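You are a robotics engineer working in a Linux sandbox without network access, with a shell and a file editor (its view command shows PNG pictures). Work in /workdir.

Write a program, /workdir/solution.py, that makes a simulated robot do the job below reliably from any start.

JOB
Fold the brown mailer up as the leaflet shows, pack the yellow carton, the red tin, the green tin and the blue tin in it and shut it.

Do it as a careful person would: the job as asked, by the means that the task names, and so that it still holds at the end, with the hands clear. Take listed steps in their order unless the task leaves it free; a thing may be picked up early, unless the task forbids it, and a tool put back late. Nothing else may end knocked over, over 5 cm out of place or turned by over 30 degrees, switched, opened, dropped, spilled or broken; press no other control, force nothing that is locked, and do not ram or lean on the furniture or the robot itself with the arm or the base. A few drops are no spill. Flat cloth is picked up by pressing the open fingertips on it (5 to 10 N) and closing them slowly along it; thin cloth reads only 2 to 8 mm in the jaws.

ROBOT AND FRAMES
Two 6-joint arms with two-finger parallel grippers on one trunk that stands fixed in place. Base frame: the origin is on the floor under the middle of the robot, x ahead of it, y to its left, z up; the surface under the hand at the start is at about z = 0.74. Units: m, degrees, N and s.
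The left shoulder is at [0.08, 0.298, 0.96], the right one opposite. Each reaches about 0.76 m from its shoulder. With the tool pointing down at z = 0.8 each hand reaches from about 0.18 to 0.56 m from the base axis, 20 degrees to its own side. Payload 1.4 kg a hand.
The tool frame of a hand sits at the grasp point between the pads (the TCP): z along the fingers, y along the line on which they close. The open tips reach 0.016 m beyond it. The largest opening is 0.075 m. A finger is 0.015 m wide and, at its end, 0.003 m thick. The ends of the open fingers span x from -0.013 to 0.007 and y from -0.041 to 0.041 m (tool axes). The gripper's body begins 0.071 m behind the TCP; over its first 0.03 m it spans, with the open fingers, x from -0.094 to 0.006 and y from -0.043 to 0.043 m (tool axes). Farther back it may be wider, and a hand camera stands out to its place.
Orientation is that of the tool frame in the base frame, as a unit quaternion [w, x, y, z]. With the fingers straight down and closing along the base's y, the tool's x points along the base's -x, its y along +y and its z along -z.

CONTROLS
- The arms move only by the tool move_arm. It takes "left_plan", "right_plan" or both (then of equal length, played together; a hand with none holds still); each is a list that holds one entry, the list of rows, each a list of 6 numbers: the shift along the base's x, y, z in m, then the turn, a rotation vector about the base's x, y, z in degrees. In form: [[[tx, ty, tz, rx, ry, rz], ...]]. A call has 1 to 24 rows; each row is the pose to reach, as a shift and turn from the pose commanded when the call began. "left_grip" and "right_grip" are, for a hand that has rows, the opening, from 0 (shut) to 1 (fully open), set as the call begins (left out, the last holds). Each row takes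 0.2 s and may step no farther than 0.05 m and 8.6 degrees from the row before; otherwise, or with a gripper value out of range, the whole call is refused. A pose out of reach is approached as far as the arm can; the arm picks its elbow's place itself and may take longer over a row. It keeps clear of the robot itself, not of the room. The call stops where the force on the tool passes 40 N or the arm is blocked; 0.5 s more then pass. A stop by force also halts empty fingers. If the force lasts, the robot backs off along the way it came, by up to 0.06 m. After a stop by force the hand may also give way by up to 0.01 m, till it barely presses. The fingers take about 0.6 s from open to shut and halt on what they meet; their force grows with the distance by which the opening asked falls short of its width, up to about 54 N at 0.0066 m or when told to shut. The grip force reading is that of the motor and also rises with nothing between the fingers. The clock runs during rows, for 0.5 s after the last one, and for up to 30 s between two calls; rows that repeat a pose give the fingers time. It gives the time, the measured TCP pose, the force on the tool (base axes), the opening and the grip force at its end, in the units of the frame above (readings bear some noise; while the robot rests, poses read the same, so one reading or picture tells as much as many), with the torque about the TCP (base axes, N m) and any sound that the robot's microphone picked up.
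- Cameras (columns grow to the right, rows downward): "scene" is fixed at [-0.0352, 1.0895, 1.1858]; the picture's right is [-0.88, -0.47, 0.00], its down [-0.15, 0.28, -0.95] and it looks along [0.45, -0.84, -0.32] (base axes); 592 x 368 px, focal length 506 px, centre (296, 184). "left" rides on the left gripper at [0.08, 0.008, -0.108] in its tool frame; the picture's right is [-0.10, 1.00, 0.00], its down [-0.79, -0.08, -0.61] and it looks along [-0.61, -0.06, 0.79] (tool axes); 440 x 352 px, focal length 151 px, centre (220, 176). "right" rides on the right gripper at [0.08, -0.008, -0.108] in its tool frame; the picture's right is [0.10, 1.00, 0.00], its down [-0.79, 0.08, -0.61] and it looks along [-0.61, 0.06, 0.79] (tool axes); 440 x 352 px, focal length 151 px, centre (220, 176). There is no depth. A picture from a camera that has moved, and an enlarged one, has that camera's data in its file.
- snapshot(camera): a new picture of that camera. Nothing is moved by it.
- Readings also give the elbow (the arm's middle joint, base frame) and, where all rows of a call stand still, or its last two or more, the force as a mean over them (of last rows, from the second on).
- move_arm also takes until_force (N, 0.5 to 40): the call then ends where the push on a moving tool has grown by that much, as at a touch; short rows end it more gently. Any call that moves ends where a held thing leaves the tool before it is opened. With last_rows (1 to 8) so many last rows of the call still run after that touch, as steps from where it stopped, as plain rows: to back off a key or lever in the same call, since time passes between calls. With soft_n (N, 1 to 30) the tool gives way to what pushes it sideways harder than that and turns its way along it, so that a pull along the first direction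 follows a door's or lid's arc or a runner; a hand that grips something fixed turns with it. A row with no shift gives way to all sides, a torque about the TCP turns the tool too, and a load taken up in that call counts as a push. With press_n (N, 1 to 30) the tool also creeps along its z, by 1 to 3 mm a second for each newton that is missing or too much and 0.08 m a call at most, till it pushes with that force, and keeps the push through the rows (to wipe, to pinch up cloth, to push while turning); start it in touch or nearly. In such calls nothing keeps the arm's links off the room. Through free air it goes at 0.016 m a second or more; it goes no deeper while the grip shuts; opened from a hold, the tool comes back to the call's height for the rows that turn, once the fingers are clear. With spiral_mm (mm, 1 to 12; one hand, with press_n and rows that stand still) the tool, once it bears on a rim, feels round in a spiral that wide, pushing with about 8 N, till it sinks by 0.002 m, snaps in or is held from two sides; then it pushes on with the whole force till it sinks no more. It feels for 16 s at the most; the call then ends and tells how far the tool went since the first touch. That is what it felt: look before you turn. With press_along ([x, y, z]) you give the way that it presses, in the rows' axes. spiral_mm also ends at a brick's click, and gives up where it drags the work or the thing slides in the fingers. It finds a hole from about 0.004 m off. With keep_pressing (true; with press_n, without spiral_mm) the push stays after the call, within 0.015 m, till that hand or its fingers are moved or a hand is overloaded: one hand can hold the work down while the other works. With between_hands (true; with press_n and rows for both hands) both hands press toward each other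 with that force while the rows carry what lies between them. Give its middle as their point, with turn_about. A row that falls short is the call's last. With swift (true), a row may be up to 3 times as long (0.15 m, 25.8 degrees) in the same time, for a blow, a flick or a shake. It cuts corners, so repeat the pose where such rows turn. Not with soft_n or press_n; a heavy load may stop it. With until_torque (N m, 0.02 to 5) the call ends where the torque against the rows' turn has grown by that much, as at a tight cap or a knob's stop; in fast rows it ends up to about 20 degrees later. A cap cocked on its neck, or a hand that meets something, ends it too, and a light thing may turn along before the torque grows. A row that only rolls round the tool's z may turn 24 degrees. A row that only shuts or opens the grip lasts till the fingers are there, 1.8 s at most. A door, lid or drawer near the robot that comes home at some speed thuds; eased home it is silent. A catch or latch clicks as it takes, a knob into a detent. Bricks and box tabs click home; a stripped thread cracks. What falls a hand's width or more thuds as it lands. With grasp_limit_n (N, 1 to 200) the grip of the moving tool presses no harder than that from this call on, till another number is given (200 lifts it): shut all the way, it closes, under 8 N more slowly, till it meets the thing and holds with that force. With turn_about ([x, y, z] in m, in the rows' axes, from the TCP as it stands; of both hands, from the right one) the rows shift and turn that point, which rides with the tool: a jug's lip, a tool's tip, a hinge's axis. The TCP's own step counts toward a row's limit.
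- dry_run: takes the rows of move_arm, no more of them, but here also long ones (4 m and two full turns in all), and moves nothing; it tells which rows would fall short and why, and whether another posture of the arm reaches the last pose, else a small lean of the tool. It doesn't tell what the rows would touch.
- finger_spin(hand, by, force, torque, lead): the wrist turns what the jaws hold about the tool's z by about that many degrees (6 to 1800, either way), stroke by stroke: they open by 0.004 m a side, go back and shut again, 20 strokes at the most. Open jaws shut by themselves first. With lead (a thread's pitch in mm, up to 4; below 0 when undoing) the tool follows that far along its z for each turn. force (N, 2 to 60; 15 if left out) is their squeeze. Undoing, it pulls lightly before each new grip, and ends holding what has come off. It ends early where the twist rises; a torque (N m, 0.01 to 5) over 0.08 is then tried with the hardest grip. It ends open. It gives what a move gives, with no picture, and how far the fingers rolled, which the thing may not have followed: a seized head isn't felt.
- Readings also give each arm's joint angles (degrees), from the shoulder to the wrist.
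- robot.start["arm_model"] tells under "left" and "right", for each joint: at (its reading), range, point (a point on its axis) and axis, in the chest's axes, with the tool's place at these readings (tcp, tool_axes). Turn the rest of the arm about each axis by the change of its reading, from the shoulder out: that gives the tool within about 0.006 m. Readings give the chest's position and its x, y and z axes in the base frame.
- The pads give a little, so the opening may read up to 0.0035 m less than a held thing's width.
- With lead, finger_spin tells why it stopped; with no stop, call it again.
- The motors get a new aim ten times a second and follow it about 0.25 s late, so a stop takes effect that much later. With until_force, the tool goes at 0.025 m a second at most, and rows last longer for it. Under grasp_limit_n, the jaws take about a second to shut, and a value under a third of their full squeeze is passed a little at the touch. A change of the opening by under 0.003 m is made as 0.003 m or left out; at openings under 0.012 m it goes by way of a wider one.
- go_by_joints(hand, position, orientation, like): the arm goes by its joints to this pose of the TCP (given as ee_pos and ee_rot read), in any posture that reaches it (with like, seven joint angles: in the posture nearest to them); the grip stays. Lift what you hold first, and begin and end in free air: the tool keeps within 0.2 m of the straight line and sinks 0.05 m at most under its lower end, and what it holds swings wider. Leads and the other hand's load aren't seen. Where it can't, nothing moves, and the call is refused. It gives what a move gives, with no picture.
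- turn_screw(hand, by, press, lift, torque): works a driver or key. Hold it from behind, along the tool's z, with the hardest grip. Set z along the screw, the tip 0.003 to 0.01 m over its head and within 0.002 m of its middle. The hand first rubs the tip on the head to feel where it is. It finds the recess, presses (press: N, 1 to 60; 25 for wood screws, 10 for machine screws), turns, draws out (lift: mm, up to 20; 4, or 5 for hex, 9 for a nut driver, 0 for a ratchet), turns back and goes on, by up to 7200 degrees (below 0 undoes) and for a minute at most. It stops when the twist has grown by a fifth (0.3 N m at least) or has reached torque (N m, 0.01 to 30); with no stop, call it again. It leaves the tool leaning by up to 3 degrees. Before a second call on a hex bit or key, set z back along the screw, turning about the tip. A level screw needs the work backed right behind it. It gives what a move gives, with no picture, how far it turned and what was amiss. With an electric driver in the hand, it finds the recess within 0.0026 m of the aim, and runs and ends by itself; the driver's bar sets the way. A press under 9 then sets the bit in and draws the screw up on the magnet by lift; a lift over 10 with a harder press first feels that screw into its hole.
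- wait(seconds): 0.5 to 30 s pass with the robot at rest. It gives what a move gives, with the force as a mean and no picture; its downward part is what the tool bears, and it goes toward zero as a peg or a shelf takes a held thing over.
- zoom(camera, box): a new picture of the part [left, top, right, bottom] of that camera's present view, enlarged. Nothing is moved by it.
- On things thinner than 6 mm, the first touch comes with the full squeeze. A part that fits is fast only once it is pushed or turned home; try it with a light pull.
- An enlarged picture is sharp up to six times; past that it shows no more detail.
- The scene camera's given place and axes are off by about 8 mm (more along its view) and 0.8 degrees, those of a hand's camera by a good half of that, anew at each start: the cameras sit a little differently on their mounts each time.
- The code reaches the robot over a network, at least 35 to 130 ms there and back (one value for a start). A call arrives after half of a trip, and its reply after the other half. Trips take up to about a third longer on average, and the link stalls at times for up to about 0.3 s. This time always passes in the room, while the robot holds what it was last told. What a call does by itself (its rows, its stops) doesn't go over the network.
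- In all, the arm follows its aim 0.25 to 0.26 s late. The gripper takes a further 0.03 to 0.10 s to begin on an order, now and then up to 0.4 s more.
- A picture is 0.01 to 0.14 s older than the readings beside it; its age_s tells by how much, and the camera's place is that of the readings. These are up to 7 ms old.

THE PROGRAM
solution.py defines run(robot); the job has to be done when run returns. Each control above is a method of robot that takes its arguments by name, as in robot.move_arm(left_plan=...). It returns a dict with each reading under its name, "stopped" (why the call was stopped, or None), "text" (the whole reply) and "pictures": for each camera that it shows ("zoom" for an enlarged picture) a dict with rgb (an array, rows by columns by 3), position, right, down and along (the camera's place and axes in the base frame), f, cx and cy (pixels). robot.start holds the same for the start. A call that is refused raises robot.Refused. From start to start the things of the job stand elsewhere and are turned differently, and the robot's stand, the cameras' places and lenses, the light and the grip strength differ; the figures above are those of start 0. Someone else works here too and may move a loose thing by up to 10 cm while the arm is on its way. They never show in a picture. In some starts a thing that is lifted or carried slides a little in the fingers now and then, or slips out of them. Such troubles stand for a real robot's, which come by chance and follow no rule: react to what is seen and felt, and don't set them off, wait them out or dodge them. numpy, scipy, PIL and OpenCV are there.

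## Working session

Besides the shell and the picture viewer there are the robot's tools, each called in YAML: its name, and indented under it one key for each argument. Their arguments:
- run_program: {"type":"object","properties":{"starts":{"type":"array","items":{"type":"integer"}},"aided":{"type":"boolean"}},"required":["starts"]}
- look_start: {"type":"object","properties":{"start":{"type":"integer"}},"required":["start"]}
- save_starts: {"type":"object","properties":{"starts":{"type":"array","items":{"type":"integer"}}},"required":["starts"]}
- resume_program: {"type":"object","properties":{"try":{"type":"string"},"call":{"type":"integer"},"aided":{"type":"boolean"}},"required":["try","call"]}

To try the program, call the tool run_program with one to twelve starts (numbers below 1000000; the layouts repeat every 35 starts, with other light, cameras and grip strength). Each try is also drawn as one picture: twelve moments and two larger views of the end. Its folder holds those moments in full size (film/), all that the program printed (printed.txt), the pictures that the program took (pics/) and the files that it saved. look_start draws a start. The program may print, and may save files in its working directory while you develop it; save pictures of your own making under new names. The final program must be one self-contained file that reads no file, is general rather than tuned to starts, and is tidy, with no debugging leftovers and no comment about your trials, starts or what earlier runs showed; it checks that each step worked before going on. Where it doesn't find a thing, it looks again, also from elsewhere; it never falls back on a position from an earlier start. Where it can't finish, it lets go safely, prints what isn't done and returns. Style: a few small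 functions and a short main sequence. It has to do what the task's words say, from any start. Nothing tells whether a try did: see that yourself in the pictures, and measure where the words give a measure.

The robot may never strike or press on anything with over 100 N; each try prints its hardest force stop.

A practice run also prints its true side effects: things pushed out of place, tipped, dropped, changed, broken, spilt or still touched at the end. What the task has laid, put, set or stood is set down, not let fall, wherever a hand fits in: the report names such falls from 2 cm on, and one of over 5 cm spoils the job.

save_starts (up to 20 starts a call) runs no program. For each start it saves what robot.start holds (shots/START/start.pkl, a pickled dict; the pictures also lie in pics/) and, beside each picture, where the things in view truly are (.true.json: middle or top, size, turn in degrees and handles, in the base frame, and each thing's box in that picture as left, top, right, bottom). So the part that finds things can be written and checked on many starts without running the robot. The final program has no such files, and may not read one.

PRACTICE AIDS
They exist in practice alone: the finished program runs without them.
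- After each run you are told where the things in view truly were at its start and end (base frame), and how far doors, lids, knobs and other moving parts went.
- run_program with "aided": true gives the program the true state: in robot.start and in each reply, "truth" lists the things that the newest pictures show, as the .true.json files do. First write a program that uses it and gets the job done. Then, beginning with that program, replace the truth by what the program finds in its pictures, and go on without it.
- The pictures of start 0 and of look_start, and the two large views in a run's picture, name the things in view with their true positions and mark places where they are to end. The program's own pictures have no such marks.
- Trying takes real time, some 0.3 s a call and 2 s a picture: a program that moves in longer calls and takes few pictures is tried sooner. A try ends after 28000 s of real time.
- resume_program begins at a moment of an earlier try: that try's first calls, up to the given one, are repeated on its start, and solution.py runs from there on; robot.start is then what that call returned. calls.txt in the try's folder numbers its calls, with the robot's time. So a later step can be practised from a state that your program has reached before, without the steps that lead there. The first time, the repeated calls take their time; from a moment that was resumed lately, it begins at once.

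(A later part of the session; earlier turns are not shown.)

run_program:
  starts: [106,107,108,109,110,111,112,121,131,133,129,135]
  aided: true

```text
start 106: the program ran to its end; ended at 2307 s after 1268 calls; force stops 1, the hardest at 40 N; side effects: none; picture: runs/112_start106/film.png
truly, at the start (base frame, m): brown mailer middle [0.426, 0.153, 0.741], turned -103.0 degrees; yellow carton middle [0.611, -0.138, 0.751], turned -60.0 degrees; brown mailer inside top [0.43, 0.152, 0.743], turned -103.0 degrees; red tin middle [0.585, 0.323, 0.75], turned -95.0 degrees; green tin middle [0.581, 0.423, 0.75], turned -136.0 degrees; blue tin middle [0.497, -0.311, 0.75], turned -94.0 degrees; brown mailer left front ear middle [0.363, 0.3, 0.741], turned to -0.0 degrees (shut 90.0, open 0.0); brown mailer left inner wall middle [0.474, 0.355, 0.741], turned to 0.0 degrees (shut 90.0, open 0.0); brown mailer left wall top middle [0.465, 0.32, 0.741], turned to 0.0 degrees (shut 90.0, open 0.0); brown mailer left outer wall middle [0.457, 0.286, 0.741], turned to 0.0 degrees (shut 90.0, open 0.0); brown mailer front wall middle [0.332, 0.176, 0.741], turned to 0.0 degrees (shut 90.0, open 0.0)
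truly, at the end (base frame, m): brown mailer middle [0.356, -0.029, 0.741], turned -130.0 degrees; brown mailer left wall top middle [0.42, 0.048, 0.806], turned to 92.1 degrees (shut 90.0, open 0.0); brown mailer left front ear middle [0.393, 0.071, 0.773], turned to 89.6 degrees (shut 90.0, open 0.0); brown mailer left lid wing middle [0.414, 0.041, 0.78], turned to 93.0 degrees (shut 90.0, open 0.0); brown mailer right wall top middle [0.292, -0.105, 0.806], turned to 91.8 degrees (shut 90.0, open 0.0); brown mailer left outer wall middle [0.423, 0.051, 0.774], turned to 89.6 degrees (shut 90.0, open 0.0); brown mailer left inner wall middle [0.418, 0.045, 0.774], turned to 87.2 degrees (shut 90.0, open 0.0); brown mailer lid middle [0.356, -0.029, 0.804], turned to 90.9 degrees (shut 90.0, open 0.0); brown mailer front wall middle [0.307, 0.013, 0.774], turned to 89.2 degrees (shut 90.0, open 0.0); brown mailer tuck flap middle [0.309, 0.011, 0.773], turned to 88.7 degrees (shut 90.0, open 0.0); brown mailer right lid wing middle [0.297, -0.099, 0.78], turned to 91.2 degrees (shut 90.0, open 0.0); brown mailer right outer wall middle [0.29, -0.108, 0.774], turned to 89.6 degrees (shut 90.0, open 0.0); brown mailer right inner wall middle [0.294, -0.102, 0.774], turned to 87.6 degrees (shut 90.0, open 0.0); brown mailer back wall middle [0.405, -0.069, 0.774], turned to 91.2 degrees (shut 90.0, open 0.0)
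truly, parts that move: brown mailer left front ear turns from 90 (shut) to 0 (open) degrees: -0 at the start, -54.6 to 148.4 on the way, 89.6 at the end; brown mailer left inner wall turns from 90 (shut) to 0 (open) degrees: 0 at the start, -0.1 to 108 on the way, 87.2 at the end; brown mailer left wall top turns from 90 (shut) to 0 (open) degrees: 0 at the start, -2.1 to 97.9 on the way, 92.1 at the end; brown mailer left outer wall turns from 90 (shut) to 0 (open) degrees: 0 at the start, -0.2 to 90.4 on the way, 89.6 at the end; brown mailer front wall turns from 90 (shut) to 0 (open) degrees: 0 at the start, 0 to 153.7 on the way, 89.2 at the end; brown mailer right front ear turns from 90 (shut) to 0 (open) degrees: -0 at the start, -29.8 to 148.4 on the way, 89.6 at the end; brown mailer left back ear turns from 90 (shut) to 0 (open) degrees: 0 at the start, -28.4 to 151.8 on the way, 89.6 at the end; brown mailer back wall turns from 90 (shut) to 0 (open) degrees: -0 at the start, -0.2 to 148.1 on the way, 91.2 at the end
STOP 217 stopped in row 1 (right hand): the force on the tool passed its limit at 40 N (th
!!! withdraw right Failed('a hand bumped into something')
!!! NOT DONE pry up the right wing 224
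end 1268 real 1938 cpu 211

start 107: the program ran to its end; ended at 2287 s after 1311 calls; force stops 0; side effects: none; picture: runs/112_start107/film.png
truly, at the start (base frame, m): brown mailer middle [0.309, -0.028, 0.741], turned -98.0 degrees; yellow carton middle [0.377, -0.406, 0.751], turned -22.0 degrees; brown mailer inside top [0.313, -0.029, 0.743], turned -98.0 degrees; red tin middle [0.398, 0.273, 0.75], turned -35.0 degrees; green tin middle [0.448, 0.178, 0.75], turned -97.0 degrees; blue tin middle [0.259, -0.339, 0.75], turned -143.0 degrees; brown mailer left front ear middle [0.233, 0.113, 0.741], turned to -0.0 degrees (shut 90.0, open 0.0); brown mailer left outer wall middle [0.328, 0.106, 0.741], turned to 0.0 degrees (shut 90.0, open 0.0); brown mailer front wall middle [0.214, -0.014, 0.741], turned to 0.0 degrees (shut 90.0, open 0.0); brown mailer left wall top middle [0.334, 0.142, 0.741], turned to 0.0 degrees (shut 90.0, open 0.0); brown mailer left inner wall middle [0.339, 0.177, 0.741], turned to 0.0 degrees (shut 90.0, open 0.0); brown mailer left back ear middle [0.422, 0.086, 0.741], turned to 0.0 degrees (shut 90.0, open 0.0); brown mailer right outer wall middle [0.289, -0.163, 0.741], turned to 0.0 degrees (shut 90.0, open 0.0); brown mailer back wall middle [0.405, -0.042, 0.741], turned to -0.0 degrees (shut 90.0, open 0.0); brown mailer right wall top middle [0.284, -0.198, 0.741], turned to 0.0 degrees (shut 90.0, open 0.0); brown mailer right inner wall middle [0.279, -0.233, 0.741], turned to 0.0 degrees (shut 90.0, open 0.0)
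truly, at the end (base frame, m): brown mailer middle [0.358, -0.035, 0.741], turned -132.0 degrees; brown mailer left wall top middle [0.425, 0.039, 0.806], turned to 92.0 degrees (shut 90.0, open 0.0); brown mailer right wall top middle [0.291, -0.11, 0.807], turned to 87.9 degrees (shut 90.0, open 0.0); brown mailer left front ear middle [0.398, 0.063, 0.773], turned to 89.6 degrees (shut 90.0, open 0.0); brown mailer left outer wall middle [0.427, 0.042, 0.774], turned to 89.6 degrees (shut 90.0, open 0.0); brown mailer left lid wing middle [0.419, 0.032, 0.78], turned to 92.9 degrees (shut 90.0, open 0.0); brown mailer left inner wall middle [0.422, 0.037, 0.774], turned to 87.3 degrees (shut 90.0, open 0.0); brown mailer right lid wing middle [0.296, -0.104, 0.78], turned to 89.1 degrees (shut 90.0, open 0.0); brown mailer right outer wall middle [0.289, -0.112, 0.774], turned to 89.6 degrees (shut 90.0, open 0.0); brown mailer right inner wall middle [0.294, -0.107, 0.775], turned to 91.5 degrees (shut 90.0, open 0.0); brown mailer lid middle [0.358, -0.035, 0.804], turned to 90.9 degrees (shut 90.0, open 0.0); brown mailer back wall middle [0.405, -0.078, 0.774], turned to 91.2 degrees (shut 90.0, open 0.0); brown mailer front wall middle [0.31, 0.008, 0.774], turned to 89.2 degrees (shut 90.0, open 0.0); brown mailer tuck flap middle [0.312, 0.006, 0.773], turned to 88.7 degrees (shut 90.0, open 0.0); leaflet middle [0.645, 0.405, 0.873], turned -85.0 degrees
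truly, parts that move: brown mailer left front ear turns from 90 (shut) to 0 (open) degrees: -0 at the start, -56.8 to 150.6 on the way, 89.6 at the end; brown mailer left outer wall turns from 90 (shut) to 0 (open) degrees: 0 at the start, -0.2 to 90.4 on the way, 89.6 at the end; brown mailer front wall turns from 90 (shut) to 0 (open) degrees: 0 at the start, 0 to 154.4 on the way, 89.2 at the end; brown mailer left wall top turns from 90 (shut) to 0 (open) degrees: 0 at the start, -0.6 to 98.4 on the way, 92 at the end; brown mailer left inner wall turns from 90 (shut) to 0 (open) degrees: 0 at the start, 0 to 111 on the way, 87.3 at the end; brown mailer left back ear turns from 90 (shut) to 0 (open) degrees: 0 at the start, -30.6 to 154.8 on the way, 89.6 at the end; brown mailer right outer wall turns from 90 (shut) to 0 (open) degrees: 0 at the start, -0.2 to 90.4 on the way, 89.6 at the end; brown mailer back wall turns from 90 (shut) to 0 (open) degrees: -0 at the start, -0.3 to 148.6 on the way, 91.2 at the end
!!! prop right True 886 902 clicks 2
!!! withdraw left None
end 1311 real 1953 cpu 219

start 108: the program ran to its end; ended at 2222 s after 1182 calls; force stops 0; side effects: none; picture: runs/112_start108/film.png
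truly, at the start (base frame, m): brown mailer middle [0.409, 0.044, 0.741], turned -102.0 degrees; yellow carton middle [0.407, -0.295, 0.751], turned -52.0 degrees; brown mailer inside top [0.413, 0.043, 0.743], turned -102.0 degrees; red tin middle [0.297, 0.311, 0.75], turned -78.0 degrees; green tin middle [0.39, 0.312, 0.75], turned 101.0 degrees; blue tin middle [0.498, -0.206, 0.75], turned -96.0 degrees; brown mailer right wall top middle [0.373, -0.124, 0.741], turned to 0.0 degrees (shut 90.0, open 0.0); brown mailer right front ear middle [0.289, -0.062, 0.741], turned to -0.0 degrees (shut 90.0, open 0.0); brown mailer right inner wall middle [0.366, -0.159, 0.741], turned to 0.0 degrees (shut 90.0, open 0.0); brown mailer right outer wall middle [0.381, -0.089, 0.741], turned to 0.0 degrees (shut 90.0, open 0.0); brown mailer left front ear middle [0.342, 0.189, 0.741], turned to -0.0 degrees (shut 90.0, open 0.0); brown mailer front wall middle [0.315, 0.064, 0.741], turned to 0.0 degrees (shut 90.0, open 0.0); brown mailer right back ear middle [0.475, -0.102, 0.741], turned to 0.0 degrees (shut 90.0, open 0.0); brown mailer left outer wall middle [0.437, 0.177, 0.741], turned to 0.0 degrees (shut 90.0, open 0.0); brown mailer left wall top middle [0.444, 0.212, 0.741], turned to 0.0 degrees (shut 90.0, open 0.0); brown mailer left inner wall middle [0.452, 0.247, 0.741], turned to 0.0 degrees (shut 90.0, open 0.0)
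truly, at the end (base frame, m): brown mailer middle [0.347, -0.026, 0.741], turned -130.0 degrees; brown mailer left wall top middle [0.411, 0.052, 0.807], turned to 89.8 degrees (shut 90.0, open 0.0); brown mailer left front ear middle [0.384, 0.074, 0.773], turned to 89.6 degrees (shut 90.0, open 0.0); brown mailer right wall top middle [0.284, -0.103, 0.806], turned to 92.4 degrees (shut 90.0, open 0.0); brown mailer front wall middle [0.298, 0.015, 0.774], turned to 89.2 degrees (shut 90.0, open 0.0); brown mailer tuck flap middle [0.3, 0.014, 0.773], turned to 88.7 degrees (shut 90.0, open 0.0); brown mailer lid middle [0.348, -0.026, 0.804], turned to 90.9 degrees (shut 90.0, open 0.0); brown mailer left lid wing middle [0.405, 0.044, 0.78], turned to 94.9 degrees (shut 90.0, open 0.0); brown mailer left inner wall middle [0.409, 0.049, 0.775], turned to 89.5 degrees (shut 90.0, open 0.0); brown mailer left outer wall middle [0.413, 0.054, 0.774], turned to 89.6 degrees (shut 90.0, open 0.0); brown mailer right lid wing middle [0.29, -0.095, 0.78], turned to 94.2 degrees (shut 90.0, open 0.0); brown mailer right outer wall middle [0.281, -0.105, 0.774], turned to 89.6 degrees (shut 90.0, open 0.0); brown mailer right inner wall middle [0.286, -0.1, 0.774], turned to 87.0 degrees (shut 90.0, open 0.0); brown mailer back wall middle [0.396, -0.066, 0.774], turned to 91.2 degrees (shut 90.0, open 0.0)
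truly, parts that move: brown mailer right wall top turns from 90 (shut) to 0 (open) degrees: 0 at the start, -0.2 to 98.3 on the way, 92.4 at the end; brown mailer right front ear turns from 90 (shut) to 0 (open) degrees: -0 at the start, -29.4 to 147 on the way, 89.6 at the end; brown mailer right inner wall turns from 90 (shut) to 0 (open) degrees: 0 at the start, 0 to 109.3 on the way, 87 at the end; brown mailer right outer wall turns from 90 (shut) to 0 (open) degrees: 0 at the start, -0.2 to 90.4 on the way, 89.6 at the end; brown mailer left front ear turns from 90 (shut) to 0 (open) degrees: -0 at the start, -53.8 to 151 on the way, 89.6 at the end; brown mailer front wall turns from 90 (shut) to 0 (open) degrees: 0 at the start, 0 to 153.5 on the way, 89.2 at the end; brown mailer right back ear turns from 90 (shut) to 0 (open) degrees: 0 at the start, -41.1 to 154.8 on the way, 89.6 at the end; brown mailer left outer wall turns from 90 (shut) to 0 (open) degrees: 0 at the start, -0.2 to 90.7 on the way, 89.6 at the end
STOP 805 stopped in row 2 (right hand): the held thing left the tool; the commanded pose i
end 1182 real 1866 cpu 202

start 109: the program ran to its end; ended at 2138 s after 1160 calls; force stops 0; side effects: none; picture: runs/112_start109/film.png
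truly, at the start (base frame, m): brown mailer middle [0.424, -0.016, 0.741], turned -122.0 degrees; yellow carton middle [0.609, -0.336, 0.751], turned 12.0 degrees; brown mailer inside top [0.428, -0.018, 0.743], turned -122.0 degrees; red tin middle [0.519, 0.417, 0.75], turned 119.0 degrees; green tin middle [0.523, 0.294, 0.75], turned 30.0 degrees; blue tin middle [0.473, -0.329, 0.75], turned 128.0 degrees; brown mailer right back ear middle [0.436, -0.176, 0.741], turned to 0.0 degrees (shut 90.0, open 0.0); brown mailer right wall top middle [0.332, -0.161, 0.741], turned to 0.0 degrees (shut 90.0, open 0.0); brown mailer left front ear middle [0.413, 0.144, 0.741], turned to -0.0 degrees (shut 90.0, open 0.0); brown mailer right inner wall middle [0.313, -0.191, 0.741], turned to 0.0 degrees (shut 90.0, open 0.0); brown mailer right outer wall middle [0.351, -0.131, 0.741], turned to 0.0 degrees (shut 90.0, open 0.0); brown mailer front wall middle [0.343, 0.036, 0.741], turned to 0.0 degrees (shut 90.0, open 0.0); brown mailer right lid wing middle [0.525, -0.217, 0.741], turned to 0.0 degrees (shut 90.0, open 0.0); brown mailer right front ear middle [0.275, -0.074, 0.741], turned to -0.0 degrees (shut 90.0, open 0.0); brown mailer left outer wall middle [0.497, 0.099, 0.741], turned to 0.0 degrees (shut 90.0, open 0.0); brown mailer left wall top middle [0.516, 0.129, 0.741], turned to 0.0 degrees (shut 90.0, open 0.0)
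truly, at the end (base frame, m): brown mailer middle [0.348, -0.026, 0.741], turned -130.0 degrees; brown mailer right wall top middle [0.284, -0.103, 0.806], turned to 92.4 degrees (shut 90.0, open 0.0); brown mailer left wall top middle [0.412, 0.051, 0.806], turned to 91.1 degrees (shut 90.0, open 0.0); brown mailer right lid wing middle [0.29, -0.096, 0.78], turned to 94.1 degrees (shut 90.0, open 0.0); brown mailer right outer wall middle [0.281, -0.106, 0.774], turned to 89.6 degrees (shut 90.0, open 0.0); brown mailer right inner wall middle [0.286, -0.1, 0.774], turned to 87.0 degrees (shut 90.0, open 0.0); brown mailer left lid wing middle [0.405, 0.043, 0.78], turned to 95.0 degrees (shut 90.0, open 0.0); brown mailer left outer wall middle [0.414, 0.053, 0.774], turned to 89.6 degrees (shut 90.0, open 0.0); brown mailer left inner wall middle [0.409, 0.048, 0.774], turned to 88.3 degrees (shut 90.0, open 0.0); brown mailer lid middle [0.348, -0.026, 0.804], turned to 90.9 degrees (shut 90.0, open 0.0); brown mailer back wall middle [0.396, -0.067, 0.774], turned to 91.2 degrees (shut 90.0, open 0.0); brown mailer front wall middle [0.298, 0.015, 0.774], turned to 89.2 degrees (shut 90.0, open 0.0); brown mailer tuck flap middle [0.3, 0.013, 0.773], turned to 88.7 degrees (shut 90.0, open 0.0); leaflet middle [0.771, 0.372, 0.873], turned -91.0 degrees
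truly, parts that move: brown mailer right back ear turns from 90 (shut) to 0 (open) degrees: 0 at the start, -36.1 to 151.9 on the way, 89.6 at the end; brown mailer right wall top turns from 90 (shut) to 0 (open) degrees: 0 at the start, -2.7 to 99.4 on the way, 92.4 at the end; brown mailer left front ear turns from 90 (shut) to 0 (open) degrees: -0 at the start, -29.3 to 150.3 on the way, 89.6 at the end; brown mailer right inner wall turns from 90 (shut) to 0 (open) degrees: 0 at the start, -0.3 to 109.9 on the way, 87 at the end; brown mailer right outer wall turns from 90 (shut) to 0 (open) degrees: 0 at the start, -0.3 to 90.4 on the way, 89.6 at the end; brown mailer front wall turns from 90 (shut) to 0 (open) degrees: 0 at the start, 0 to 147.3 on the way, 89.2 at the end; brown mailer right lid wing turns from 90 (shut) to 0 (open) degrees: 0 at the start, -24.2 to 158.3 on the way, 94.1 at the end; brown mailer right front ear turns from 90 (shut) to 0 (open) degrees: -0 at the start, -14.3 to 152.5 on the way, 89.6 at the end
end 1160 real 1752 cpu 196

start 110: the program ran to its end; ended at 2299 s after 1323 calls; force stops 0; side effects: none; picture: runs/112_start110/film.png
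truly, at the start (base frame, m): brown mailer middle [0.333, -0.05, 0.741], turned -90.0 degrees; yellow carton middle [0.304, -0.343, 0.751], turned 176.0 degrees; brown mailer inside top [0.337, -0.05, 0.743], turned -90.0 degrees; red tin middle [0.274, 0.276, 0.75], turned 125.0 degrees; green tin middle [0.427, 0.25, 0.75], turned 134.0 degrees; blue tin middle [0.425, -0.421, 0.75], turned -58.0 degrees; brown mailer right outer wall middle [0.332, -0.186, 0.741], turned to 0.0 degrees (shut 90.0, open 0.0); brown mailer left front ear middle [0.239, 0.079, 0.741], turned to -0.0 degrees (shut 90.0, open 0.0); brown mailer right wall top middle [0.332, -0.222, 0.741], turned to 0.0 degrees (shut 90.0, open 0.0); brown mailer left outer wall middle [0.334, 0.086, 0.741], turned to 0.0 degrees (shut 90.0, open 0.0); brown mailer right inner wall middle [0.332, -0.257, 0.741], turned to 0.0 degrees (shut 90.0, open 0.0); brown mailer left wall top middle [0.335, 0.122, 0.741], turned to 0.0 degrees (shut 90.0, open 0.0); brown mailer right back ear middle [0.427, -0.18, 0.741], turned to 0.0 degrees (shut 90.0, open 0.0); brown mailer front wall middle [0.237, -0.049, 0.741], turned to 0.0 degrees (shut 90.0, open 0.0); brown mailer right front ear middle [0.237, -0.178, 0.741], turned to -0.0 degrees (shut 90.0, open 0.0); brown mailer left inner wall middle [0.335, 0.157, 0.741], turned to 0.0 degrees (shut 90.0, open 0.0)
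truly, at the end (base frame, m): brown mailer middle [0.353, -0.035, 0.741], turned -131.0 degrees; brown mailer left wall top middle [0.42, 0.04, 0.806], turned to 92.1 degrees (shut 90.0, open 0.0); brown mailer right wall top middle [0.287, -0.111, 0.806], turned to 92.5 degrees (shut 90.0, open 0.0); brown mailer left front ear middle [0.393, 0.063, 0.773], turned to 89.6 degrees (shut 90.0, open 0.0); brown mailer left lid wing middle [0.414, 0.033, 0.78], turned to 91.4 degrees (shut 90.0, open 0.0); brown mailer left outer wall middle [0.422, 0.042, 0.774], turned to 89.6 degrees (shut 90.0, open 0.0); brown mailer left inner wall middle [0.417, 0.037, 0.774], turned to 87.2 degrees (shut 90.0, open 0.0); brown mailer right lid wing middle [0.294, -0.104, 0.78], turned to 93.0 degrees (shut 90.0, open 0.0); brown mailer right outer wall middle [0.285, -0.113, 0.774], turned to 89.6 degrees (shut 90.0, open 0.0); brown mailer right inner wall middle [0.29, -0.108, 0.774], turned to 86.8 degrees (shut 90.0, open 0.0); brown mailer lid middle [0.354, -0.036, 0.804], turned to 90.9 degrees (shut 90.0, open 0.0); brown mailer back wall middle [0.401, -0.077, 0.774], turned to 91.2 degrees (shut 90.0, open 0.0); brown mailer front wall middle [0.305, 0.007, 0.774], turned to 89.2 degrees (shut 90.0, open 0.0); brown mailer tuck flap middle [0.307, 0.005, 0.773], turned to 88.7 degrees (shut 90.0, open 0.0); leaflet middle [0.635, 0.377, 0.873], turned -91.0 degrees
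truly, parts that move: brown mailer right outer wall turns from 90 (shut) to 0 (open) degrees: 0 at the start, -0.2 to 90.4 on the way, 89.6 at the end; brown mailer left front ear turns from 90 (shut) to 0 (open) degrees: -0 at the start, -45.6 to 154 on the way, 89.6 at the end; brown mailer right wall top turns from 90 (shut) to 0 (open) degrees: 0 at the start, -0.1 to 99.5 on the way, 92.5 at the end; brown mailer left outer wall turns from 90 (shut) to 0 (open) degrees: 0 at the start, -0.2 to 90.8 on the way, 89.6 at the end; brown mailer right inner wall turns from 90 (shut) to 0 (open) degrees: 0 at the start, -0.1 to 105.7 on the way, 86.8 at the end; brown mailer left wall top turns from 90 (shut) to 0 (open) degrees: 0 at the start, -3.1 to 94.8 on the way, 92.1 at the end; brown mailer right back ear turns from 90 (shut) to 0 (open) degrees: 0 at the start, -28.4 to 153.6 on the way, 89.6 at the end; brown mailer front wall turns from 90 (shut) to 0 (open) degrees: 0 at the start, 0 to 151.2 on the way, 89.2 at the end
!!! NOT DONE pry up the front 262
!!! withdraw right Failed('the right hand finds no free way')
!!! NOT DONE turn in the right back ear 629
!!! prop left True 790 805 clicks 0
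!!! withdraw right None
end 1323 real 1963 cpu 199

start 111: the program ran to its end; ended at 2345 s after 1316 calls; force stops 1, the hardest at 40 N; side effects: none; picture: runs/112_start111/film.png
truly, at the start (base frame, m): brown mailer middle [0.442, -0.016, 0.741], turned -81.0 degrees; yellow carton middle [0.637, -0.343, 0.751], turned -27.0 degrees; brown mailer inside top [0.446, -0.015, 0.743], turned -81.0 degrees; red tin middle [0.516, 0.26, 0.75], turned 91.0 degrees; green tin middle [0.558, 0.176, 0.75], turned -49.0 degrees; blue tin middle [0.351, -0.37, 0.75], turned 139.0 degrees; brown mailer left front ear middle [0.327, 0.096, 0.741], turned to -0.0 degrees (shut 90.0, open 0.0); brown mailer left outer wall middle [0.42, 0.118, 0.741], turned to 0.0 degrees (shut 90.0, open 0.0); brown mailer front wall middle [0.347, -0.032, 0.741], turned to 0.0 degrees (shut 90.0, open 0.0); brown mailer left wall top middle [0.414, 0.154, 0.741], turned to 0.0 degrees (shut 90.0, open 0.0); brown mailer left inner wall middle [0.408, 0.188, 0.741], turned to 0.0 degrees (shut 90.0, open 0.0); brown mailer left back ear middle [0.515, 0.126, 0.741], turned to 0.0 degrees (shut 90.0, open 0.0); brown mailer back wall middle [0.537, 0.0, 0.741], turned to -0.0 degrees (shut 90.0, open 0.0); brown mailer right front ear middle [0.369, -0.158, 0.741], turned to -0.0 degrees (shut 90.0, open 0.0); brown mailer right outer wall middle [0.464, -0.15, 0.741], turned to 0.0 degrees (shut 90.0, open 0.0); brown mailer left lid wing middle [0.613, 0.13, 0.741], turned to 0.0 degrees (shut 90.0, open 0.0)
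truly, at the end (base frame, m): brown mailer left wall top middle [0.422, 0.052, 0.807], turned to 89.8 degrees (shut 90.0, open 0.0); brown mailer left lid wing middle [0.417, 0.044, 0.78], turned to 93.2 degrees (shut 90.0, open 0.0); brown mailer lid middle [0.36, -0.027, 0.804], turned to 90.9 degrees (shut 90.0, open 0.0); brown mailer right wall top middle [0.298, -0.105, 0.806], turned to 92.5 degrees (shut 90.0, open 0.0); brown mailer left inner wall middle [0.42, 0.049, 0.775], turned to 89.6 degrees (shut 90.0, open 0.0); brown mailer left outer wall middle [0.424, 0.055, 0.774], turned to 89.6 degrees (shut 90.0, open 0.0); brown mailer front wall middle [0.31, 0.013, 0.774], turned to 89.2 degrees (shut 90.0, open 0.0); brown mailer tuck flap middle [0.312, 0.011, 0.773], turned to 88.7 degrees (shut 90.0, open 0.0); brown mailer right lid wing middle [0.304, -0.098, 0.78], turned to 91.8 degrees (shut 90.0, open 0.0); brown mailer right outer wall middle [0.296, -0.108, 0.774], turned to 89.6 degrees (shut 90.0, open 0.0); brown mailer right inner wall middle [0.301, -0.102, 0.774], turned to 86.8 degrees (shut 90.0, open 0.0); brown mailer back wall middle [0.41, -0.066, 0.774], turned to 91.2 degrees (shut 90.0, open 0.0)
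truly, parts that move: brown mailer left front ear turns from 90 (shut) to 0 (open) degrees: -0 at the start, -52.7 to 155.1 on the way, 89.6 at the end; brown mailer left outer wall turns from 90 (shut) to 0 (open) degrees: 0 at the start, -0.2 to 90.5 on the way, 89.6 at the end; brown mailer front wall turns from 90 (shut) to 0 (open) degrees: 0 at the start, 0 to 153.1 on the way, 89.2 at the end; brown mailer left wall top turns from 90 (shut) to 0 (open) degrees: 0 at the start, -0.4 to 94.1 on the way, 89.8 at the end; brown mailer left inner wall turns from 90 (shut) to 0 (open) degrees: 0 at the start, 0 to 107.7 on the way, 89.6 at the end; brown mailer left back ear turns from 90 (shut) to 0 (open) degrees: 0 at the start, -24.7 to 152.2 on the way, 89.6 at the end; brown mailer back wall turns from 90 (shut) to 0 (open) degrees: -0 at the start, -0.5 to 152.4 on the way, 91.2 at the end; brown mailer right front ear turns from 90 (shut) to 0 (open) degrees: -0 at the start, -28.6 to 154.6 on the way, 89.6 at the end
STOP 246 stopped in row 1 (right hand): the force on the tool passed its limit at 40 N (th
!!! withdraw right Failed('a hand bumped into something')
!!! NOT DONE pry up the right wing 253
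end 1316 real 1926 cpu 212

start 112: the program ran to its end; ended at 2222 s after 1238 calls; force stops 0; side effects: none; picture: runs/112_start112/film.png
truly, at the start (base frame, m): brown mailer middle [0.283, -0.076, 0.741], turned -122.0 degrees; yellow carton middle [0.206, -0.376, 0.751], turned 113.0 degrees; brown mailer inside top [0.287, -0.078, 0.743], turned -122.0 degrees; red tin middle [0.274, 0.206, 0.75], turned -175.0 degrees; green tin middle [0.417, 0.22, 0.75], turned -131.0 degrees; blue tin middle [0.289, -0.523, 0.75], turned 92.0 degrees; brown mailer left front ear middle [0.27, 0.084, 0.741], turned to -0.0 degrees (shut 90.0, open 0.0); brown mailer left outer wall middle [0.355, 0.04, 0.741], turned to 0.0 degrees (shut 90.0, open 0.0); brown mailer left wall top middle [0.374, 0.07, 0.741], turned to 0.0 degrees (shut 90.0, open 0.0); brown mailer front wall middle [0.202, -0.025, 0.741], turned to 0.0 degrees (shut 90.0, open 0.0); brown mailer left inner wall middle [0.393, 0.1, 0.741], turned to 0.0 degrees (shut 90.0, open 0.0); brown mailer right back ear middle [0.296, -0.235, 0.741], turned to 0.0 degrees (shut 90.0, open 0.0); brown mailer right lid wing middle [0.385, -0.276, 0.741], turned to 0.0 degrees (shut 90.0, open 0.0); brown mailer left back ear middle [0.432, -0.017, 0.741], turned to 0.0 degrees (shut 90.0, open 0.0); brown mailer back wall middle [0.365, -0.127, 0.741], turned to -0.0 degrees (shut 90.0, open 0.0); brown mailer right outer wall middle [0.212, -0.191, 0.741], turned to 0.0 degrees (shut 90.0, open 0.0)
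truly, at the end (base frame, m): brown mailer middle [0.352, -0.032, 0.741], turned -131.0 degrees; brown mailer left wall top middle [0.418, 0.044, 0.806], turned to 92.4 degrees (shut 90.0, open 0.0); brown mailer left lid wing middle [0.412, 0.037, 0.78], turned to 93.4 degrees (shut 90.0, open 0.0); brown mailer left outer wall middle [0.42, 0.046, 0.774], turned to 89.6 degrees (shut 90.0, open 0.0); brown mailer left inner wall middle [0.416, 0.041, 0.774], turned to 87.0 degrees (shut 90.0, open 0.0); brown mailer right wall top middle [0.287, -0.107, 0.806], turned to 92.4 degrees (shut 90.0, open 0.0); brown mailer lid middle [0.353, -0.032, 0.804], turned to 90.9 degrees (shut 90.0, open 0.0); brown mailer right lid wing middle [0.293, -0.1, 0.78], turned to 93.5 degrees (shut 90.0, open 0.0); brown mailer right outer wall middle [0.284, -0.11, 0.774], turned to 89.6 degrees (shut 90.0, open 0.0); brown mailer right inner wall middle [0.289, -0.104, 0.774], turned to 87.0 degrees (shut 90.0, open 0.0); brown mailer front wall middle [0.304, 0.011, 0.774], turned to 89.2 degrees (shut 90.0, open 0.0); brown mailer tuck flap middle [0.306, 0.009, 0.773], turned to 88.7 degrees (shut 90.0, open 0.0); leaflet middle [0.62, 0.265, 0.873], turned -95.0 degrees; brown mailer back wall middle [0.4, -0.073, 0.774], turned to 91.2 degrees (shut 90.0, open 0.0)
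truly, parts that move: brown mailer left front ear turns from 90 (shut) to 0 (open) degrees: -0 at the start, -49.3 to 150.6 on the way, 89.6 at the end; brown mailer left outer wall turns from 90 (shut) to 0 (open) degrees: 0 at the start, -0.2 to 90.4 on the way, 89.6 at the end; brown mailer left wall top turns from 90 (shut) to 0 (open) degrees: 0 at the start, -3.3 to 96.4 on the way, 92.4 at the end; brown mailer front wall turns from 90 (shut) to 0 (open) degrees: 0 at the start, 0 to 152.2 on the way, 89.2 at the end; brown mailer left inner wall turns from 90 (shut) to 0 (open) degrees: 0 at the start, 0 to 103.1 on the way, 87 at the end; brown mailer right back ear turns from 90 (shut) to 0 (open) degrees: 0 at the start, -30.2 to 154.9 on the way, 89.6 at the end; brown mailer right lid wing turns from 90 (shut) to 0 (open) degrees: 0 at the start, -24.1 to 157 on the way, 93.5 at the end; brown mailer left back ear turns from 90 (shut) to 0 (open) degrees: 0 at the start, -30.2 to 151 on the way, 89.6 at the end
!!! NOT DONE pry up the front 210
end 1238 real 2147 cpu 320

start 121: the program ran to its end; ended at 2430 s after 1348 calls; force stops 0; side effects: none; picture: runs/112_start121/film.png
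truly, at the start (base frame, m): brown mailer middle [0.273, 0.024, 0.741], turned -109.0 degrees; yellow carton middle [0.391, -0.291, 0.751], turned 123.0 degrees; brown mailer inside top [0.277, 0.023, 0.743], turned -109.0 degrees; red tin middle [0.209, 0.271, 0.75], turned -143.0 degrees; green tin middle [0.327, 0.313, 0.75], turned -129.0 degrees; blue tin middle [0.492, -0.257, 0.75], turned 37.0 degrees; brown mailer right lid wing middle [0.417, -0.149, 0.741], turned to 0.0 degrees (shut 90.0, open 0.0); brown mailer right back ear middle [0.321, -0.129, 0.741], turned to 0.0 degrees (shut 90.0, open 0.0); brown mailer right outer wall middle [0.228, -0.104, 0.741], turned to 0.0 degrees (shut 90.0, open 0.0); brown mailer right wall top middle [0.216, -0.138, 0.741], turned to 0.0 degrees (shut 90.0, open 0.0); brown mailer lid middle [0.454, -0.039, 0.741], turned to -0.0 degrees (shut 90.0, open 0.0); brown mailer back wall middle [0.365, -0.008, 0.741], turned to -0.0 degrees (shut 90.0, open 0.0); brown mailer right inner wall middle [0.205, -0.171, 0.741], turned to 0.0 degrees (shut 90.0, open 0.0); brown mailer front wall middle [0.182, 0.056, 0.741], turned to 0.0 degrees (shut 90.0, open 0.0); brown mailer left outer wall middle [0.318, 0.152, 0.741], turned to 0.0 degrees (shut 90.0, open 0.0); brown mailer left front ear middle [0.226, 0.177, 0.741], turned to -0.0 degrees (shut 90.0, open 0.0)
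truly, at the end (base frame, m): brown mailer left wall top middle [0.424, 0.063, 0.806], turned to 92.2 degrees (shut 90.0, open 0.0); brown mailer right wall top middle [0.3, -0.094, 0.806], turned to 92.7 degrees (shut 90.0, open 0.0); brown mailer left outer wall middle [0.426, 0.066, 0.774], turned to 89.6 degrees (shut 90.0, open 0.0); brown mailer left lid wing middle [0.418, 0.055, 0.78], turned to 93.5 degrees (shut 90.0, open 0.0); brown mailer left inner wall middle [0.422, 0.06, 0.774], turned to 87.2 degrees (shut 90.0, open 0.0); brown mailer right lid wing middle [0.305, -0.087, 0.78], turned to 92.5 degrees (shut 90.0, open 0.0); brown mailer right outer wall middle [0.298, -0.097, 0.774], turned to 89.6 degrees (shut 90.0, open 0.0); brown mailer right inner wall middle [0.302, -0.091, 0.774], turned to 86.6 degrees (shut 90.0, open 0.0); brown mailer lid middle [0.362, -0.016, 0.804], turned to 90.9 degrees (shut 90.0, open 0.0); brown mailer back wall middle [0.412, -0.055, 0.774], turned to 91.2 degrees (shut 90.0, open 0.0); brown mailer front wall middle [0.311, 0.024, 0.774], turned to 89.2 degrees (shut 90.0, open 0.0); brown mailer tuck flap middle [0.314, 0.023, 0.773], turned to 88.7 degrees (shut 90.0, open 0.0); leaflet middle [0.572, 0.411, 0.873], turned -80.0 degrees
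truly, parts that move: brown mailer right lid wing turns from 90 (shut) to 0 (open) degrees: 0 at the start, -23.7 to 155.2 on the way, 92.5 at the end; brown mailer right back ear turns from 90 (shut) to 0 (open) degrees: 0 at the start, -39.7 to 154.2 on the way, 89.6 at the end; brown mailer right outer wall turns from 90 (shut) to 0 (open) degrees: 0 at the start, -0.2 to 90.4 on the way, 89.6 at the end; brown mailer right wall top turns from 90 (shut) to 0 (open) degrees: 0 at the start, -2.4 to 99.3 on the way, 92.7 at the end; brown mailer lid turns from 90 (shut) to 0 (open) degrees: -0 at the start, -35.1 to 91 on the way, 90.9 at the end; brown mailer back wall turns from 90 (shut) to 0 (open) degrees: -0 at the start, -0.2 to 150.7 on the way, 91.2 at the end; brown mailer right inner wall turns from 90 (shut) to 0 (open) degrees: 0 at the start, 0 to 104 on the way, 86.6 at the end; brown mailer front wall turns from 90 (shut) to 0 (open) degrees: 0 at the start, 0 to 154.6 on the way, 89.2 at the end
!!! NOT DONE pry up the front 246
!!! withdraw left Failed('the left hand finds no free way')
!!! NOT DONE turn in the left back ear 547
!!! no plan
!!! no plan
!!! lower failed 1025 [  1.1   1.8 -14.2]
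!!! NOT DONE fold the right wing 1257
end 1348 real 2064 cpu 227

start 131: the program ran to its end; ended at 2908 s after 1568 calls; force stops 3, the hardest at 41 N; side effects: none; picture: runs/112_start131/film.png
truly, at the start (base frame, m): brown mailer middle [0.299, 0.008, 0.741], turned -127.0 degrees; yellow carton middle [0.424, -0.32, 0.751], turned 128.0 degrees; brown mailer inside top [0.302, 0.005, 0.743], turned -127.0 degrees; red tin middle [0.321, 0.263, 0.75], turned -92.0 degrees; green tin middle [0.475, 0.267, 0.75], turned -100.0 degrees; blue tin middle [0.217, -0.318, 0.75], turned 120.0 degrees; brown mailer right back ear middle [0.297, -0.152, 0.741], turned to 0.0 degrees (shut 90.0, open 0.0); brown mailer left front ear middle [0.302, 0.168, 0.741], turned to -0.0 degrees (shut 90.0, open 0.0); brown mailer left outer wall middle [0.382, 0.116, 0.741], turned to 0.0 degrees (shut 90.0, open 0.0); brown mailer right lid wing middle [0.381, -0.202, 0.741], turned to 0.0 degrees (shut 90.0, open 0.0); brown mailer left wall top middle [0.404, 0.144, 0.741], turned to 0.0 degrees (shut 90.0, open 0.0); brown mailer front wall middle [0.223, 0.066, 0.741], turned to 0.0 degrees (shut 90.0, open 0.0); brown mailer right outer wall middle [0.217, -0.1, 0.741], turned to 0.0 degrees (shut 90.0, open 0.0); brown mailer right wall top middle [0.195, -0.129, 0.741], turned to 0.0 degrees (shut 90.0, open 0.0); brown mailer left inner wall middle [0.425, 0.172, 0.741], turned to 0.0 degrees (shut 90.0, open 0.0); brown mailer right inner wall middle [0.173, -0.157, 0.741], turned to 0.0 degrees (shut 90.0, open 0.0)
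truly, at the end (base frame, m): brown mailer right wall top middle [0.313, -0.1, 0.806], turned to 92.3 degrees (shut 90.0, open 0.0); brown mailer left wall top middle [0.431, 0.063, 0.806], turned to 91.1 degrees (shut 90.0, open 0.0); brown mailer front wall middle [0.32, 0.019, 0.774], turned to 89.2 degrees (shut 90.0, open 0.0); brown mailer right lid wing middle [0.319, -0.092, 0.78], turned to 94.0 degrees (shut 90.0, open 0.0); brown mailer right outer wall middle [0.311, -0.102, 0.774], turned to 89.6 degrees (shut 90.0, open 0.0); brown mailer lid middle [0.372, -0.019, 0.804], turned to 91.0 degrees (shut 90.0, open 0.0); brown mailer left lid wing middle [0.425, 0.054, 0.78], turned to 94.3 degrees (shut 90.0, open 0.0); brown mailer right inner wall middle [0.316, -0.097, 0.774], turned to 87.1 degrees (shut 90.0, open 0.0); brown mailer left inner wall middle [0.429, 0.06, 0.774], turned to 88.3 degrees (shut 90.0, open 0.0); brown mailer left outer wall middle [0.433, 0.065, 0.774], turned to 89.6 degrees (shut 90.0, open 0.0); brown mailer back wall middle [0.423, -0.056, 0.774], turned to 91.2 degrees (shut 90.0, open 0.0); leaflet middle [0.633, 0.333, 0.873], turned -91.0 degrees
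truly, parts that move: brown mailer right back ear turns from 90 (shut) to 0 (open) degrees: 0 at the start, -48.3 to 153.5 on the way, 89.6 at the end; brown mailer left front ear turns from 90 (shut) to 0 (open) degrees: -0 at the start, -47 to 152.1 on the way, 89.6 at the end; brown mailer left outer wall turns from 90 (shut) to 0 (open) degrees: 0 at the start, -0.2 to 90.6 on the way, 89.6 at the end; brown mailer right lid wing turns from 90 (shut) to 0 (open) degrees: 0 at the start, -24 to 157.8 on the way, 94 at the end; brown mailer left wall top turns from 90 (shut) to 0 (open) degrees: 0 at the start, -0.5 to 97.7 on the way, 91.1 at the end; brown mailer front wall turns from 90 (shut) to 0 (open) degrees: 0 at the start, 0 to 151.6 on the way, 89.2 at the end; brown mailer right outer wall turns from 90 (shut) to 0 (open) degrees: 0 at the start, -0.2 to 90.5 on the way, 89.6 at the end; brown mailer right wall top turns from 90 (shut) to 0 (open) degrees: 0 at the start, -5.7 to 99.6 on the way, 92.3 at the end
!!! NOT DONE turn in the right back ear 740
STOP 1007 stopped in row 3 (left hand): the force on the tool passed its limit at 40 N (th
!!! withdraw right Failed('a hand bumped into something')
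!!! NOT DONE raise the right side 1015
!!! prop right True 1154 1172 clicks 0
!!! withdraw left None
!!! withdraw right Failed('the right hand finds no free way')
!!! NOT DONE shut the lid 1541
end 1568 real 2411 cpu 322

start 133: the program ran to its end; ended at 2359 s after 1226 calls; force stops 0; side effects: none; picture: runs/112_start133/film.png
truly, at the start (base frame, m): brown mailer middle [0.32, -0.071, 0.741], turned -62.0 degrees; yellow carton middle [0.304, -0.309, 0.751], turned -6.0 degrees; brown mailer inside top [0.324, -0.069, 0.743], turned -62.0 degrees; red tin middle [0.292, 0.203, 0.75], turned -132.0 degrees; green tin middle [0.288, 0.309, 0.75], turned 45.0 degrees; blue tin middle [0.324, -0.457, 0.75], turned 167.0 degrees; brown mailer left outer wall middle [0.256, 0.049, 0.741], turned to 0.0 degrees (shut 90.0, open 0.0); brown mailer right front ear middle [0.297, -0.229, 0.741], turned to -0.0 degrees (shut 90.0, open 0.0); brown mailer left wall top middle [0.239, 0.08, 0.741], turned to 0.0 degrees (shut 90.0, open 0.0); brown mailer right wall top middle [0.402, -0.222, 0.741], turned to 0.0 degrees (shut 90.0, open 0.0); brown mailer right outer wall middle [0.385, -0.191, 0.741], turned to 0.0 degrees (shut 90.0, open 0.0); brown mailer right inner wall middle [0.418, -0.253, 0.741], turned to 0.0 degrees (shut 90.0, open 0.0); brown mailer left back ear middle [0.343, 0.088, 0.741], turned to 0.0 degrees (shut 90.0, open 0.0); brown mailer left front ear middle [0.175, -0.003, 0.741], turned to -0.0 degrees (shut 90.0, open 0.0); brown mailer left inner wall middle [0.222, 0.111, 0.741], turned to 0.0 degrees (shut 90.0, open 0.0); brown mailer back wall middle [0.405, -0.025, 0.741], turned to -0.0 degrees (shut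 90.0, open 0.0)
truly, at the end (base frame, m): brown mailer middle [0.359, -0.018, 0.741], turned -128.0 degrees; brown mailer right wall top middle [0.298, -0.097, 0.806], turned to 92.5 degrees (shut 90.0, open 0.0); brown mailer left wall top middle [0.42, 0.062, 0.806], turned to 91.1 degrees (shut 90.0, open 0.0); brown mailer right lid wing middle [0.304, -0.091, 0.78], turned to 90.8 degrees (shut 90.0, open 0.0); brown mailer right outer wall middle [0.296, -0.1, 0.774], turned to 89.6 degrees (shut 90.0, open 0.0); brown mailer right inner wall middle [0.301, -0.094, 0.774], turned to 86.9 degrees (shut 90.0, open 0.0); brown mailer left lid wing middle [0.414, 0.053, 0.78], turned to 95.3 degrees (shut 90.0, open 0.0); brown mailer left outer wall middle [0.422, 0.064, 0.774], turned to 89.6 degrees (shut 90.0, open 0.0); brown mailer left inner wall middle [0.418, 0.059, 0.774], turned to 88.3 degrees (shut 90.0, open 0.0); brown mailer back wall middle [0.41, -0.056, 0.774], turned to 91.2 degrees (shut 90.0, open 0.0); brown mailer lid middle [0.36, -0.018, 0.804], turned to 90.9 degrees (shut 90.0, open 0.0); brown mailer front wall middle [0.308, 0.021, 0.774], turned to 89.2 degrees (shut 90.0, open 0.0); brown mailer tuck flap middle [0.311, 0.02, 0.773], turned to 88.7 degrees (shut 90.0, open 0.0); leaflet middle [0.593, 0.396, 0.873], turned -100.0 degrees
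truly, parts that move: brown mailer left outer wall turns from 90 (shut) to 0 (open) degrees: 0 at the start, -0.3 to 91.7 on the way, 89.6 at the end; brown mailer right front ear turns from 90 (shut) to 0 (open) degrees: -0 at the start, -38.2 to 152.6 on the way, 89.6 at the end; brown mailer left wall top turns from 90 (shut) to 0 (open) degrees: 0 at the start, -2.4 to 93.9 on the way, 91.1 at the end; brown mailer right wall top turns from 90 (shut) to 0 (open) degrees: 0 at the start, 0 to 98.6 on the way, 92.5 at the end; brown mailer right outer wall turns from 90 (shut) to 0 (open) degrees: 0 at the start, -0.2 to 90.4 on the way, 89.6 at the end; brown mailer right inner wall turns from 90 (shut) to 0 (open) degrees: 0 at the start, -0.3 to 108.1 on the way, 86.9 at the end; brown mailer left back ear turns from 90 (shut) to 0 (open) degrees: 0 at the start, -35.5 to 153.2 on the way, 89.6 at the end; brown mailer left front ear turns from 90 (shut) to 0 (open) degrees: -0 at the start, -38.2 to 153.4 on the way, 89.6 at the end
end 1226 real 2070 cpu 252

start 129: the program ran to its end; ended at 2289 s after 1289 calls; force stops 0; side effects: none; picture: runs/112_start129/film.png
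truly, at the start (base frame, m): brown mailer middle [0.418, 0.004, 0.741], turned -83.0 degrees; yellow carton middle [0.571, -0.236, 0.751], turned -164.0 degrees; brown mailer inside top [0.422, 0.005, 0.743], turned -83.0 degrees; red tin middle [0.419, 0.339, 0.75], turned 128.0 degrees; green tin middle [0.507, 0.335, 0.75], turned -109.0 degrees; blue tin middle [0.384, -0.319, 0.75], turned -56.0 degrees; brown mailer right front ear middle [0.339, -0.135, 0.741], turned to -0.0 degrees (shut 90.0, open 0.0); brown mailer front wall middle [0.322, -0.007, 0.741], turned to 0.0 degrees (shut 90.0, open 0.0); brown mailer right outer wall middle [0.435, -0.13, 0.741], turned to 0.0 degrees (shut 90.0, open 0.0); brown mailer right wall top middle [0.439, -0.166, 0.741], turned to 0.0 degrees (shut 90.0, open 0.0); brown mailer right inner wall middle [0.443, -0.201, 0.741], turned to 0.0 degrees (shut 90.0, open 0.0); brown mailer right back ear middle [0.528, -0.111, 0.741], turned to 0.0 degrees (shut 90.0, open 0.0); brown mailer left front ear middle [0.307, 0.12, 0.741], turned to -0.0 degrees (shut 90.0, open 0.0); brown mailer back wall middle [0.514, 0.016, 0.741], turned to -0.0 degrees (shut 90.0, open 0.0); brown mailer left outer wall middle [0.401, 0.139, 0.741], turned to 0.0 degrees (shut 90.0, open 0.0); brown mailer left wall top middle [0.397, 0.175, 0.741], turned to 0.0 degrees (shut 90.0, open 0.0)
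truly, at the end (base frame, m): brown mailer middle [0.355, -0.022, 0.741], turned -127.0 degrees; brown mailer left wall top middle [0.416, 0.058, 0.806], turned to 92.6 degrees (shut 90.0, open 0.0); brown mailer left front ear middle [0.387, 0.079, 0.773], turned to 89.6 degrees (shut 90.0, open 0.0); brown mailer right wall top middle [0.294, -0.102, 0.806], turned to 92.6 degrees (shut 90.0, open 0.0); brown mailer left outer wall middle [0.418, 0.06, 0.774], turned to 89.6 degrees (shut 90.0, open 0.0); brown mailer left lid wing middle [0.41, 0.05, 0.78], turned to 92.8 degrees (shut 90.0, open 0.0); brown mailer left inner wall middle [0.413, 0.055, 0.774], turned to 86.8 degrees (shut 90.0, open 0.0); brown mailer right lid wing middle [0.299, -0.095, 0.78], turned to 90.7 degrees (shut 90.0, open 0.0); brown mailer right outer wall middle [0.292, -0.104, 0.774], turned to 89.6 degrees (shut 90.0, open 0.0); brown mailer right inner wall middle [0.296, -0.099, 0.774], turned to 86.8 degrees (shut 90.0, open 0.0); brown mailer lid middle [0.355, -0.022, 0.804], turned to 90.9 degrees (shut 90.0, open 0.0); brown mailer front wall middle [0.303, 0.017, 0.774], turned to 89.2 degrees (shut 90.0, open 0.0); brown mailer back wall middle [0.405, -0.06, 0.774], turned to 91.2 degrees (shut 90.0, open 0.0); leaflet middle [0.73, 0.431, 0.873], turned -94.0 degrees
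truly, parts that move: brown mailer right front ear turns from 90 (shut) to 0 (open) degrees: -0 at the start, -28.2 to 151.2 on the way, 89.6 at the end; brown mailer front wall turns from 90 (shut) to 0 (open) degrees: 0 at the start, 0 to 147.1 on the way, 89.2 at the end; brown mailer right outer wall turns from 90 (shut) to 0 (open) degrees: 0 at the start, -0.2 to 90.4 on the way, 89.6 at the end; brown mailer right wall top turns from 90 (shut) to 0 (open) degrees: 0 at the start, -2.7 to 98.9 on the way, 92.6 at the end; brown mailer right inner wall turns from 90 (shut) to 0 (open) degrees: 0 at the start, -0.3 to 105.6 on the way, 86.8 at the end; brown mailer right back ear turns from 90 (shut) to 0 (open) degrees: 0 at the start, -26.7 to 150.9 on the way, 89.6 at the end; brown mailer left front ear turns from 90 (shut) to 0 (open) degrees: -0 at the start, -28.2 to 153.5 on the way, 89.6 at the end; brown mailer back wall turns from 90 (shut) to 0 (open) degrees: -0 at the start, -0.2 to 147 on the way, 91.2 at the end
!!! NOT DONE pry up the front 250
end 1289 real 2206 cpu 348

start 135: the program ran to its end; ended at 2495 s after 1413 calls; force stops 0; side effects: none; picture: runs/112_start135/film.png
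truly, at the start (base frame, m): brown mailer middle [0.397, -0.02, 0.741], turned -82.0 degrees; yellow carton middle [0.443, -0.352, 0.751], turned -68.0 degrees; brown mailer inside top [0.401, -0.019, 0.743], turned -82.0 degrees; red tin middle [0.407, 0.303, 0.75], turned -39.0 degrees; green tin middle [0.496, 0.208, 0.75], turned 13.0 degrees; blue tin middle [0.583, -0.251, 0.75], turned -165.0 degrees; brown mailer right front ear middle [0.32, -0.16, 0.741], turned to -0.0 degrees (shut 90.0, open 0.0); brown mailer left front ear middle [0.285, 0.095, 0.741], turned to -0.0 degrees (shut 90.0, open 0.0); brown mailer left wall top middle [0.373, 0.151, 0.741], turned to 0.0 degrees (shut 90.0, open 0.0); brown mailer left outer wall middle [0.378, 0.115, 0.741], turned to 0.0 degrees (shut 90.0, open 0.0); brown mailer front wall middle [0.302, -0.033, 0.741], turned to 0.0 degrees (shut 90.0, open 0.0); brown mailer right outer wall middle [0.416, -0.154, 0.741], turned to 0.0 degrees (shut 90.0, open 0.0); brown mailer left inner wall middle [0.369, 0.186, 0.741], turned to 0.0 degrees (shut 90.0, open 0.0); brown mailer right wall top middle [0.421, -0.19, 0.741], turned to 0.0 degrees (shut 90.0, open 0.0); brown mailer right inner wall middle [0.425, -0.225, 0.741], turned to 0.0 degrees (shut 90.0, open 0.0); brown mailer left back ear middle [0.474, 0.121, 0.741], turned to 0.0 degrees (shut 90.0, open 0.0)
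truly, at the end (base frame, m): brown mailer middle [0.356, -0.017, 0.741], turned -128.0 degrees; brown mailer right wall top middle [0.294, -0.096, 0.806], turned to 91.5 degrees (shut 90.0, open 0.0); brown mailer left wall top middle [0.417, 0.062, 0.806], turned to 90.8 degrees (shut 90.0, open 0.0); brown mailer right outer wall middle [0.292, -0.099, 0.774], turned to 89.6 degrees (shut 90.0, open 0.0); brown mailer right lid wing middle [0.3, -0.089, 0.78], turned to 91.8 degrees (shut 90.0, open 0.0); brown mailer right inner wall middle [0.296, -0.093, 0.774], turned to 87.9 degrees (shut 90.0, open 0.0); brown mailer left lid wing middle [0.411, 0.054, 0.78], turned to 94.0 degrees (shut 90.0, open 0.0); brown mailer left outer wall middle [0.419, 0.065, 0.774], turned to 89.6 degrees (shut 90.0, open 0.0); brown mailer left inner wall middle [0.415, 0.059, 0.774], turned to 88.5 degrees (shut 90.0, open 0.0); brown mailer lid middle [0.356, -0.017, 0.804], turned to 90.9 degrees (shut 90.0, open 0.0); brown mailer back wall middle [0.406, -0.056, 0.774], turned to 91.2 degrees (shut 90.0, open 0.0); brown mailer front wall middle [0.305, 0.023, 0.774], turned to 89.2 degrees (shut 90.0, open 0.0); brown mailer tuck flap middle [0.307, 0.021, 0.773], turned to 88.7 degrees (shut 90.0, open 0.0); leaflet middle [0.712, 0.364, 0.873], turned -98.0 degrees
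truly, parts that move: brown mailer right front ear turns from 90 (shut) to 0 (open) degrees: -0 at the start, -28.2 to 155 on the way, 89.6 at the end; brown mailer left front ear turns from 90 (shut) to 0 (open) degrees: -0 at the start, -51.9 to 154 on the way, 89.6 at the end; brown mailer left wall top turns from 90 (shut) to 0 (open) degrees: 0 at the start, -1.7 to 94.3 on the way, 90.8 at the end; brown mailer left outer wall turns from 90 (shut) to 0 (open) degrees: 0 at the start, -0.2 to 90.4 on the way, 89.6 at the end; brown mailer front wall turns from 90 (shut) to 0 (open) degrees: 0 at the start, 0 to 152.9 on the way, 89.2 at the end; brown mailer right outer wall turns from 90 (shut) to 0 (open) degrees: 0 at the start, -0.2 to 90.4 on the way, 89.6 at the end; brown mailer left inner wall turns from 90 (shut) to 0 (open) degrees: 0 at the start, 0 to 108.4 on the way, 88.5 at the end; brown mailer right wall top turns from 90 (shut) to 0 (open) degrees: 0 at the start, 0 to 99.4 on the way, 91.5 at the end
!!! prop left True 755 772 clicks 0
!!! withdraw right None
!!! NOT DONE fold the left wing 1194
!!! NOT DONE fold the right wing 1274
!!! NOT DONE fold the right wing 1318
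end 1413 real 2065 cpu 220
```

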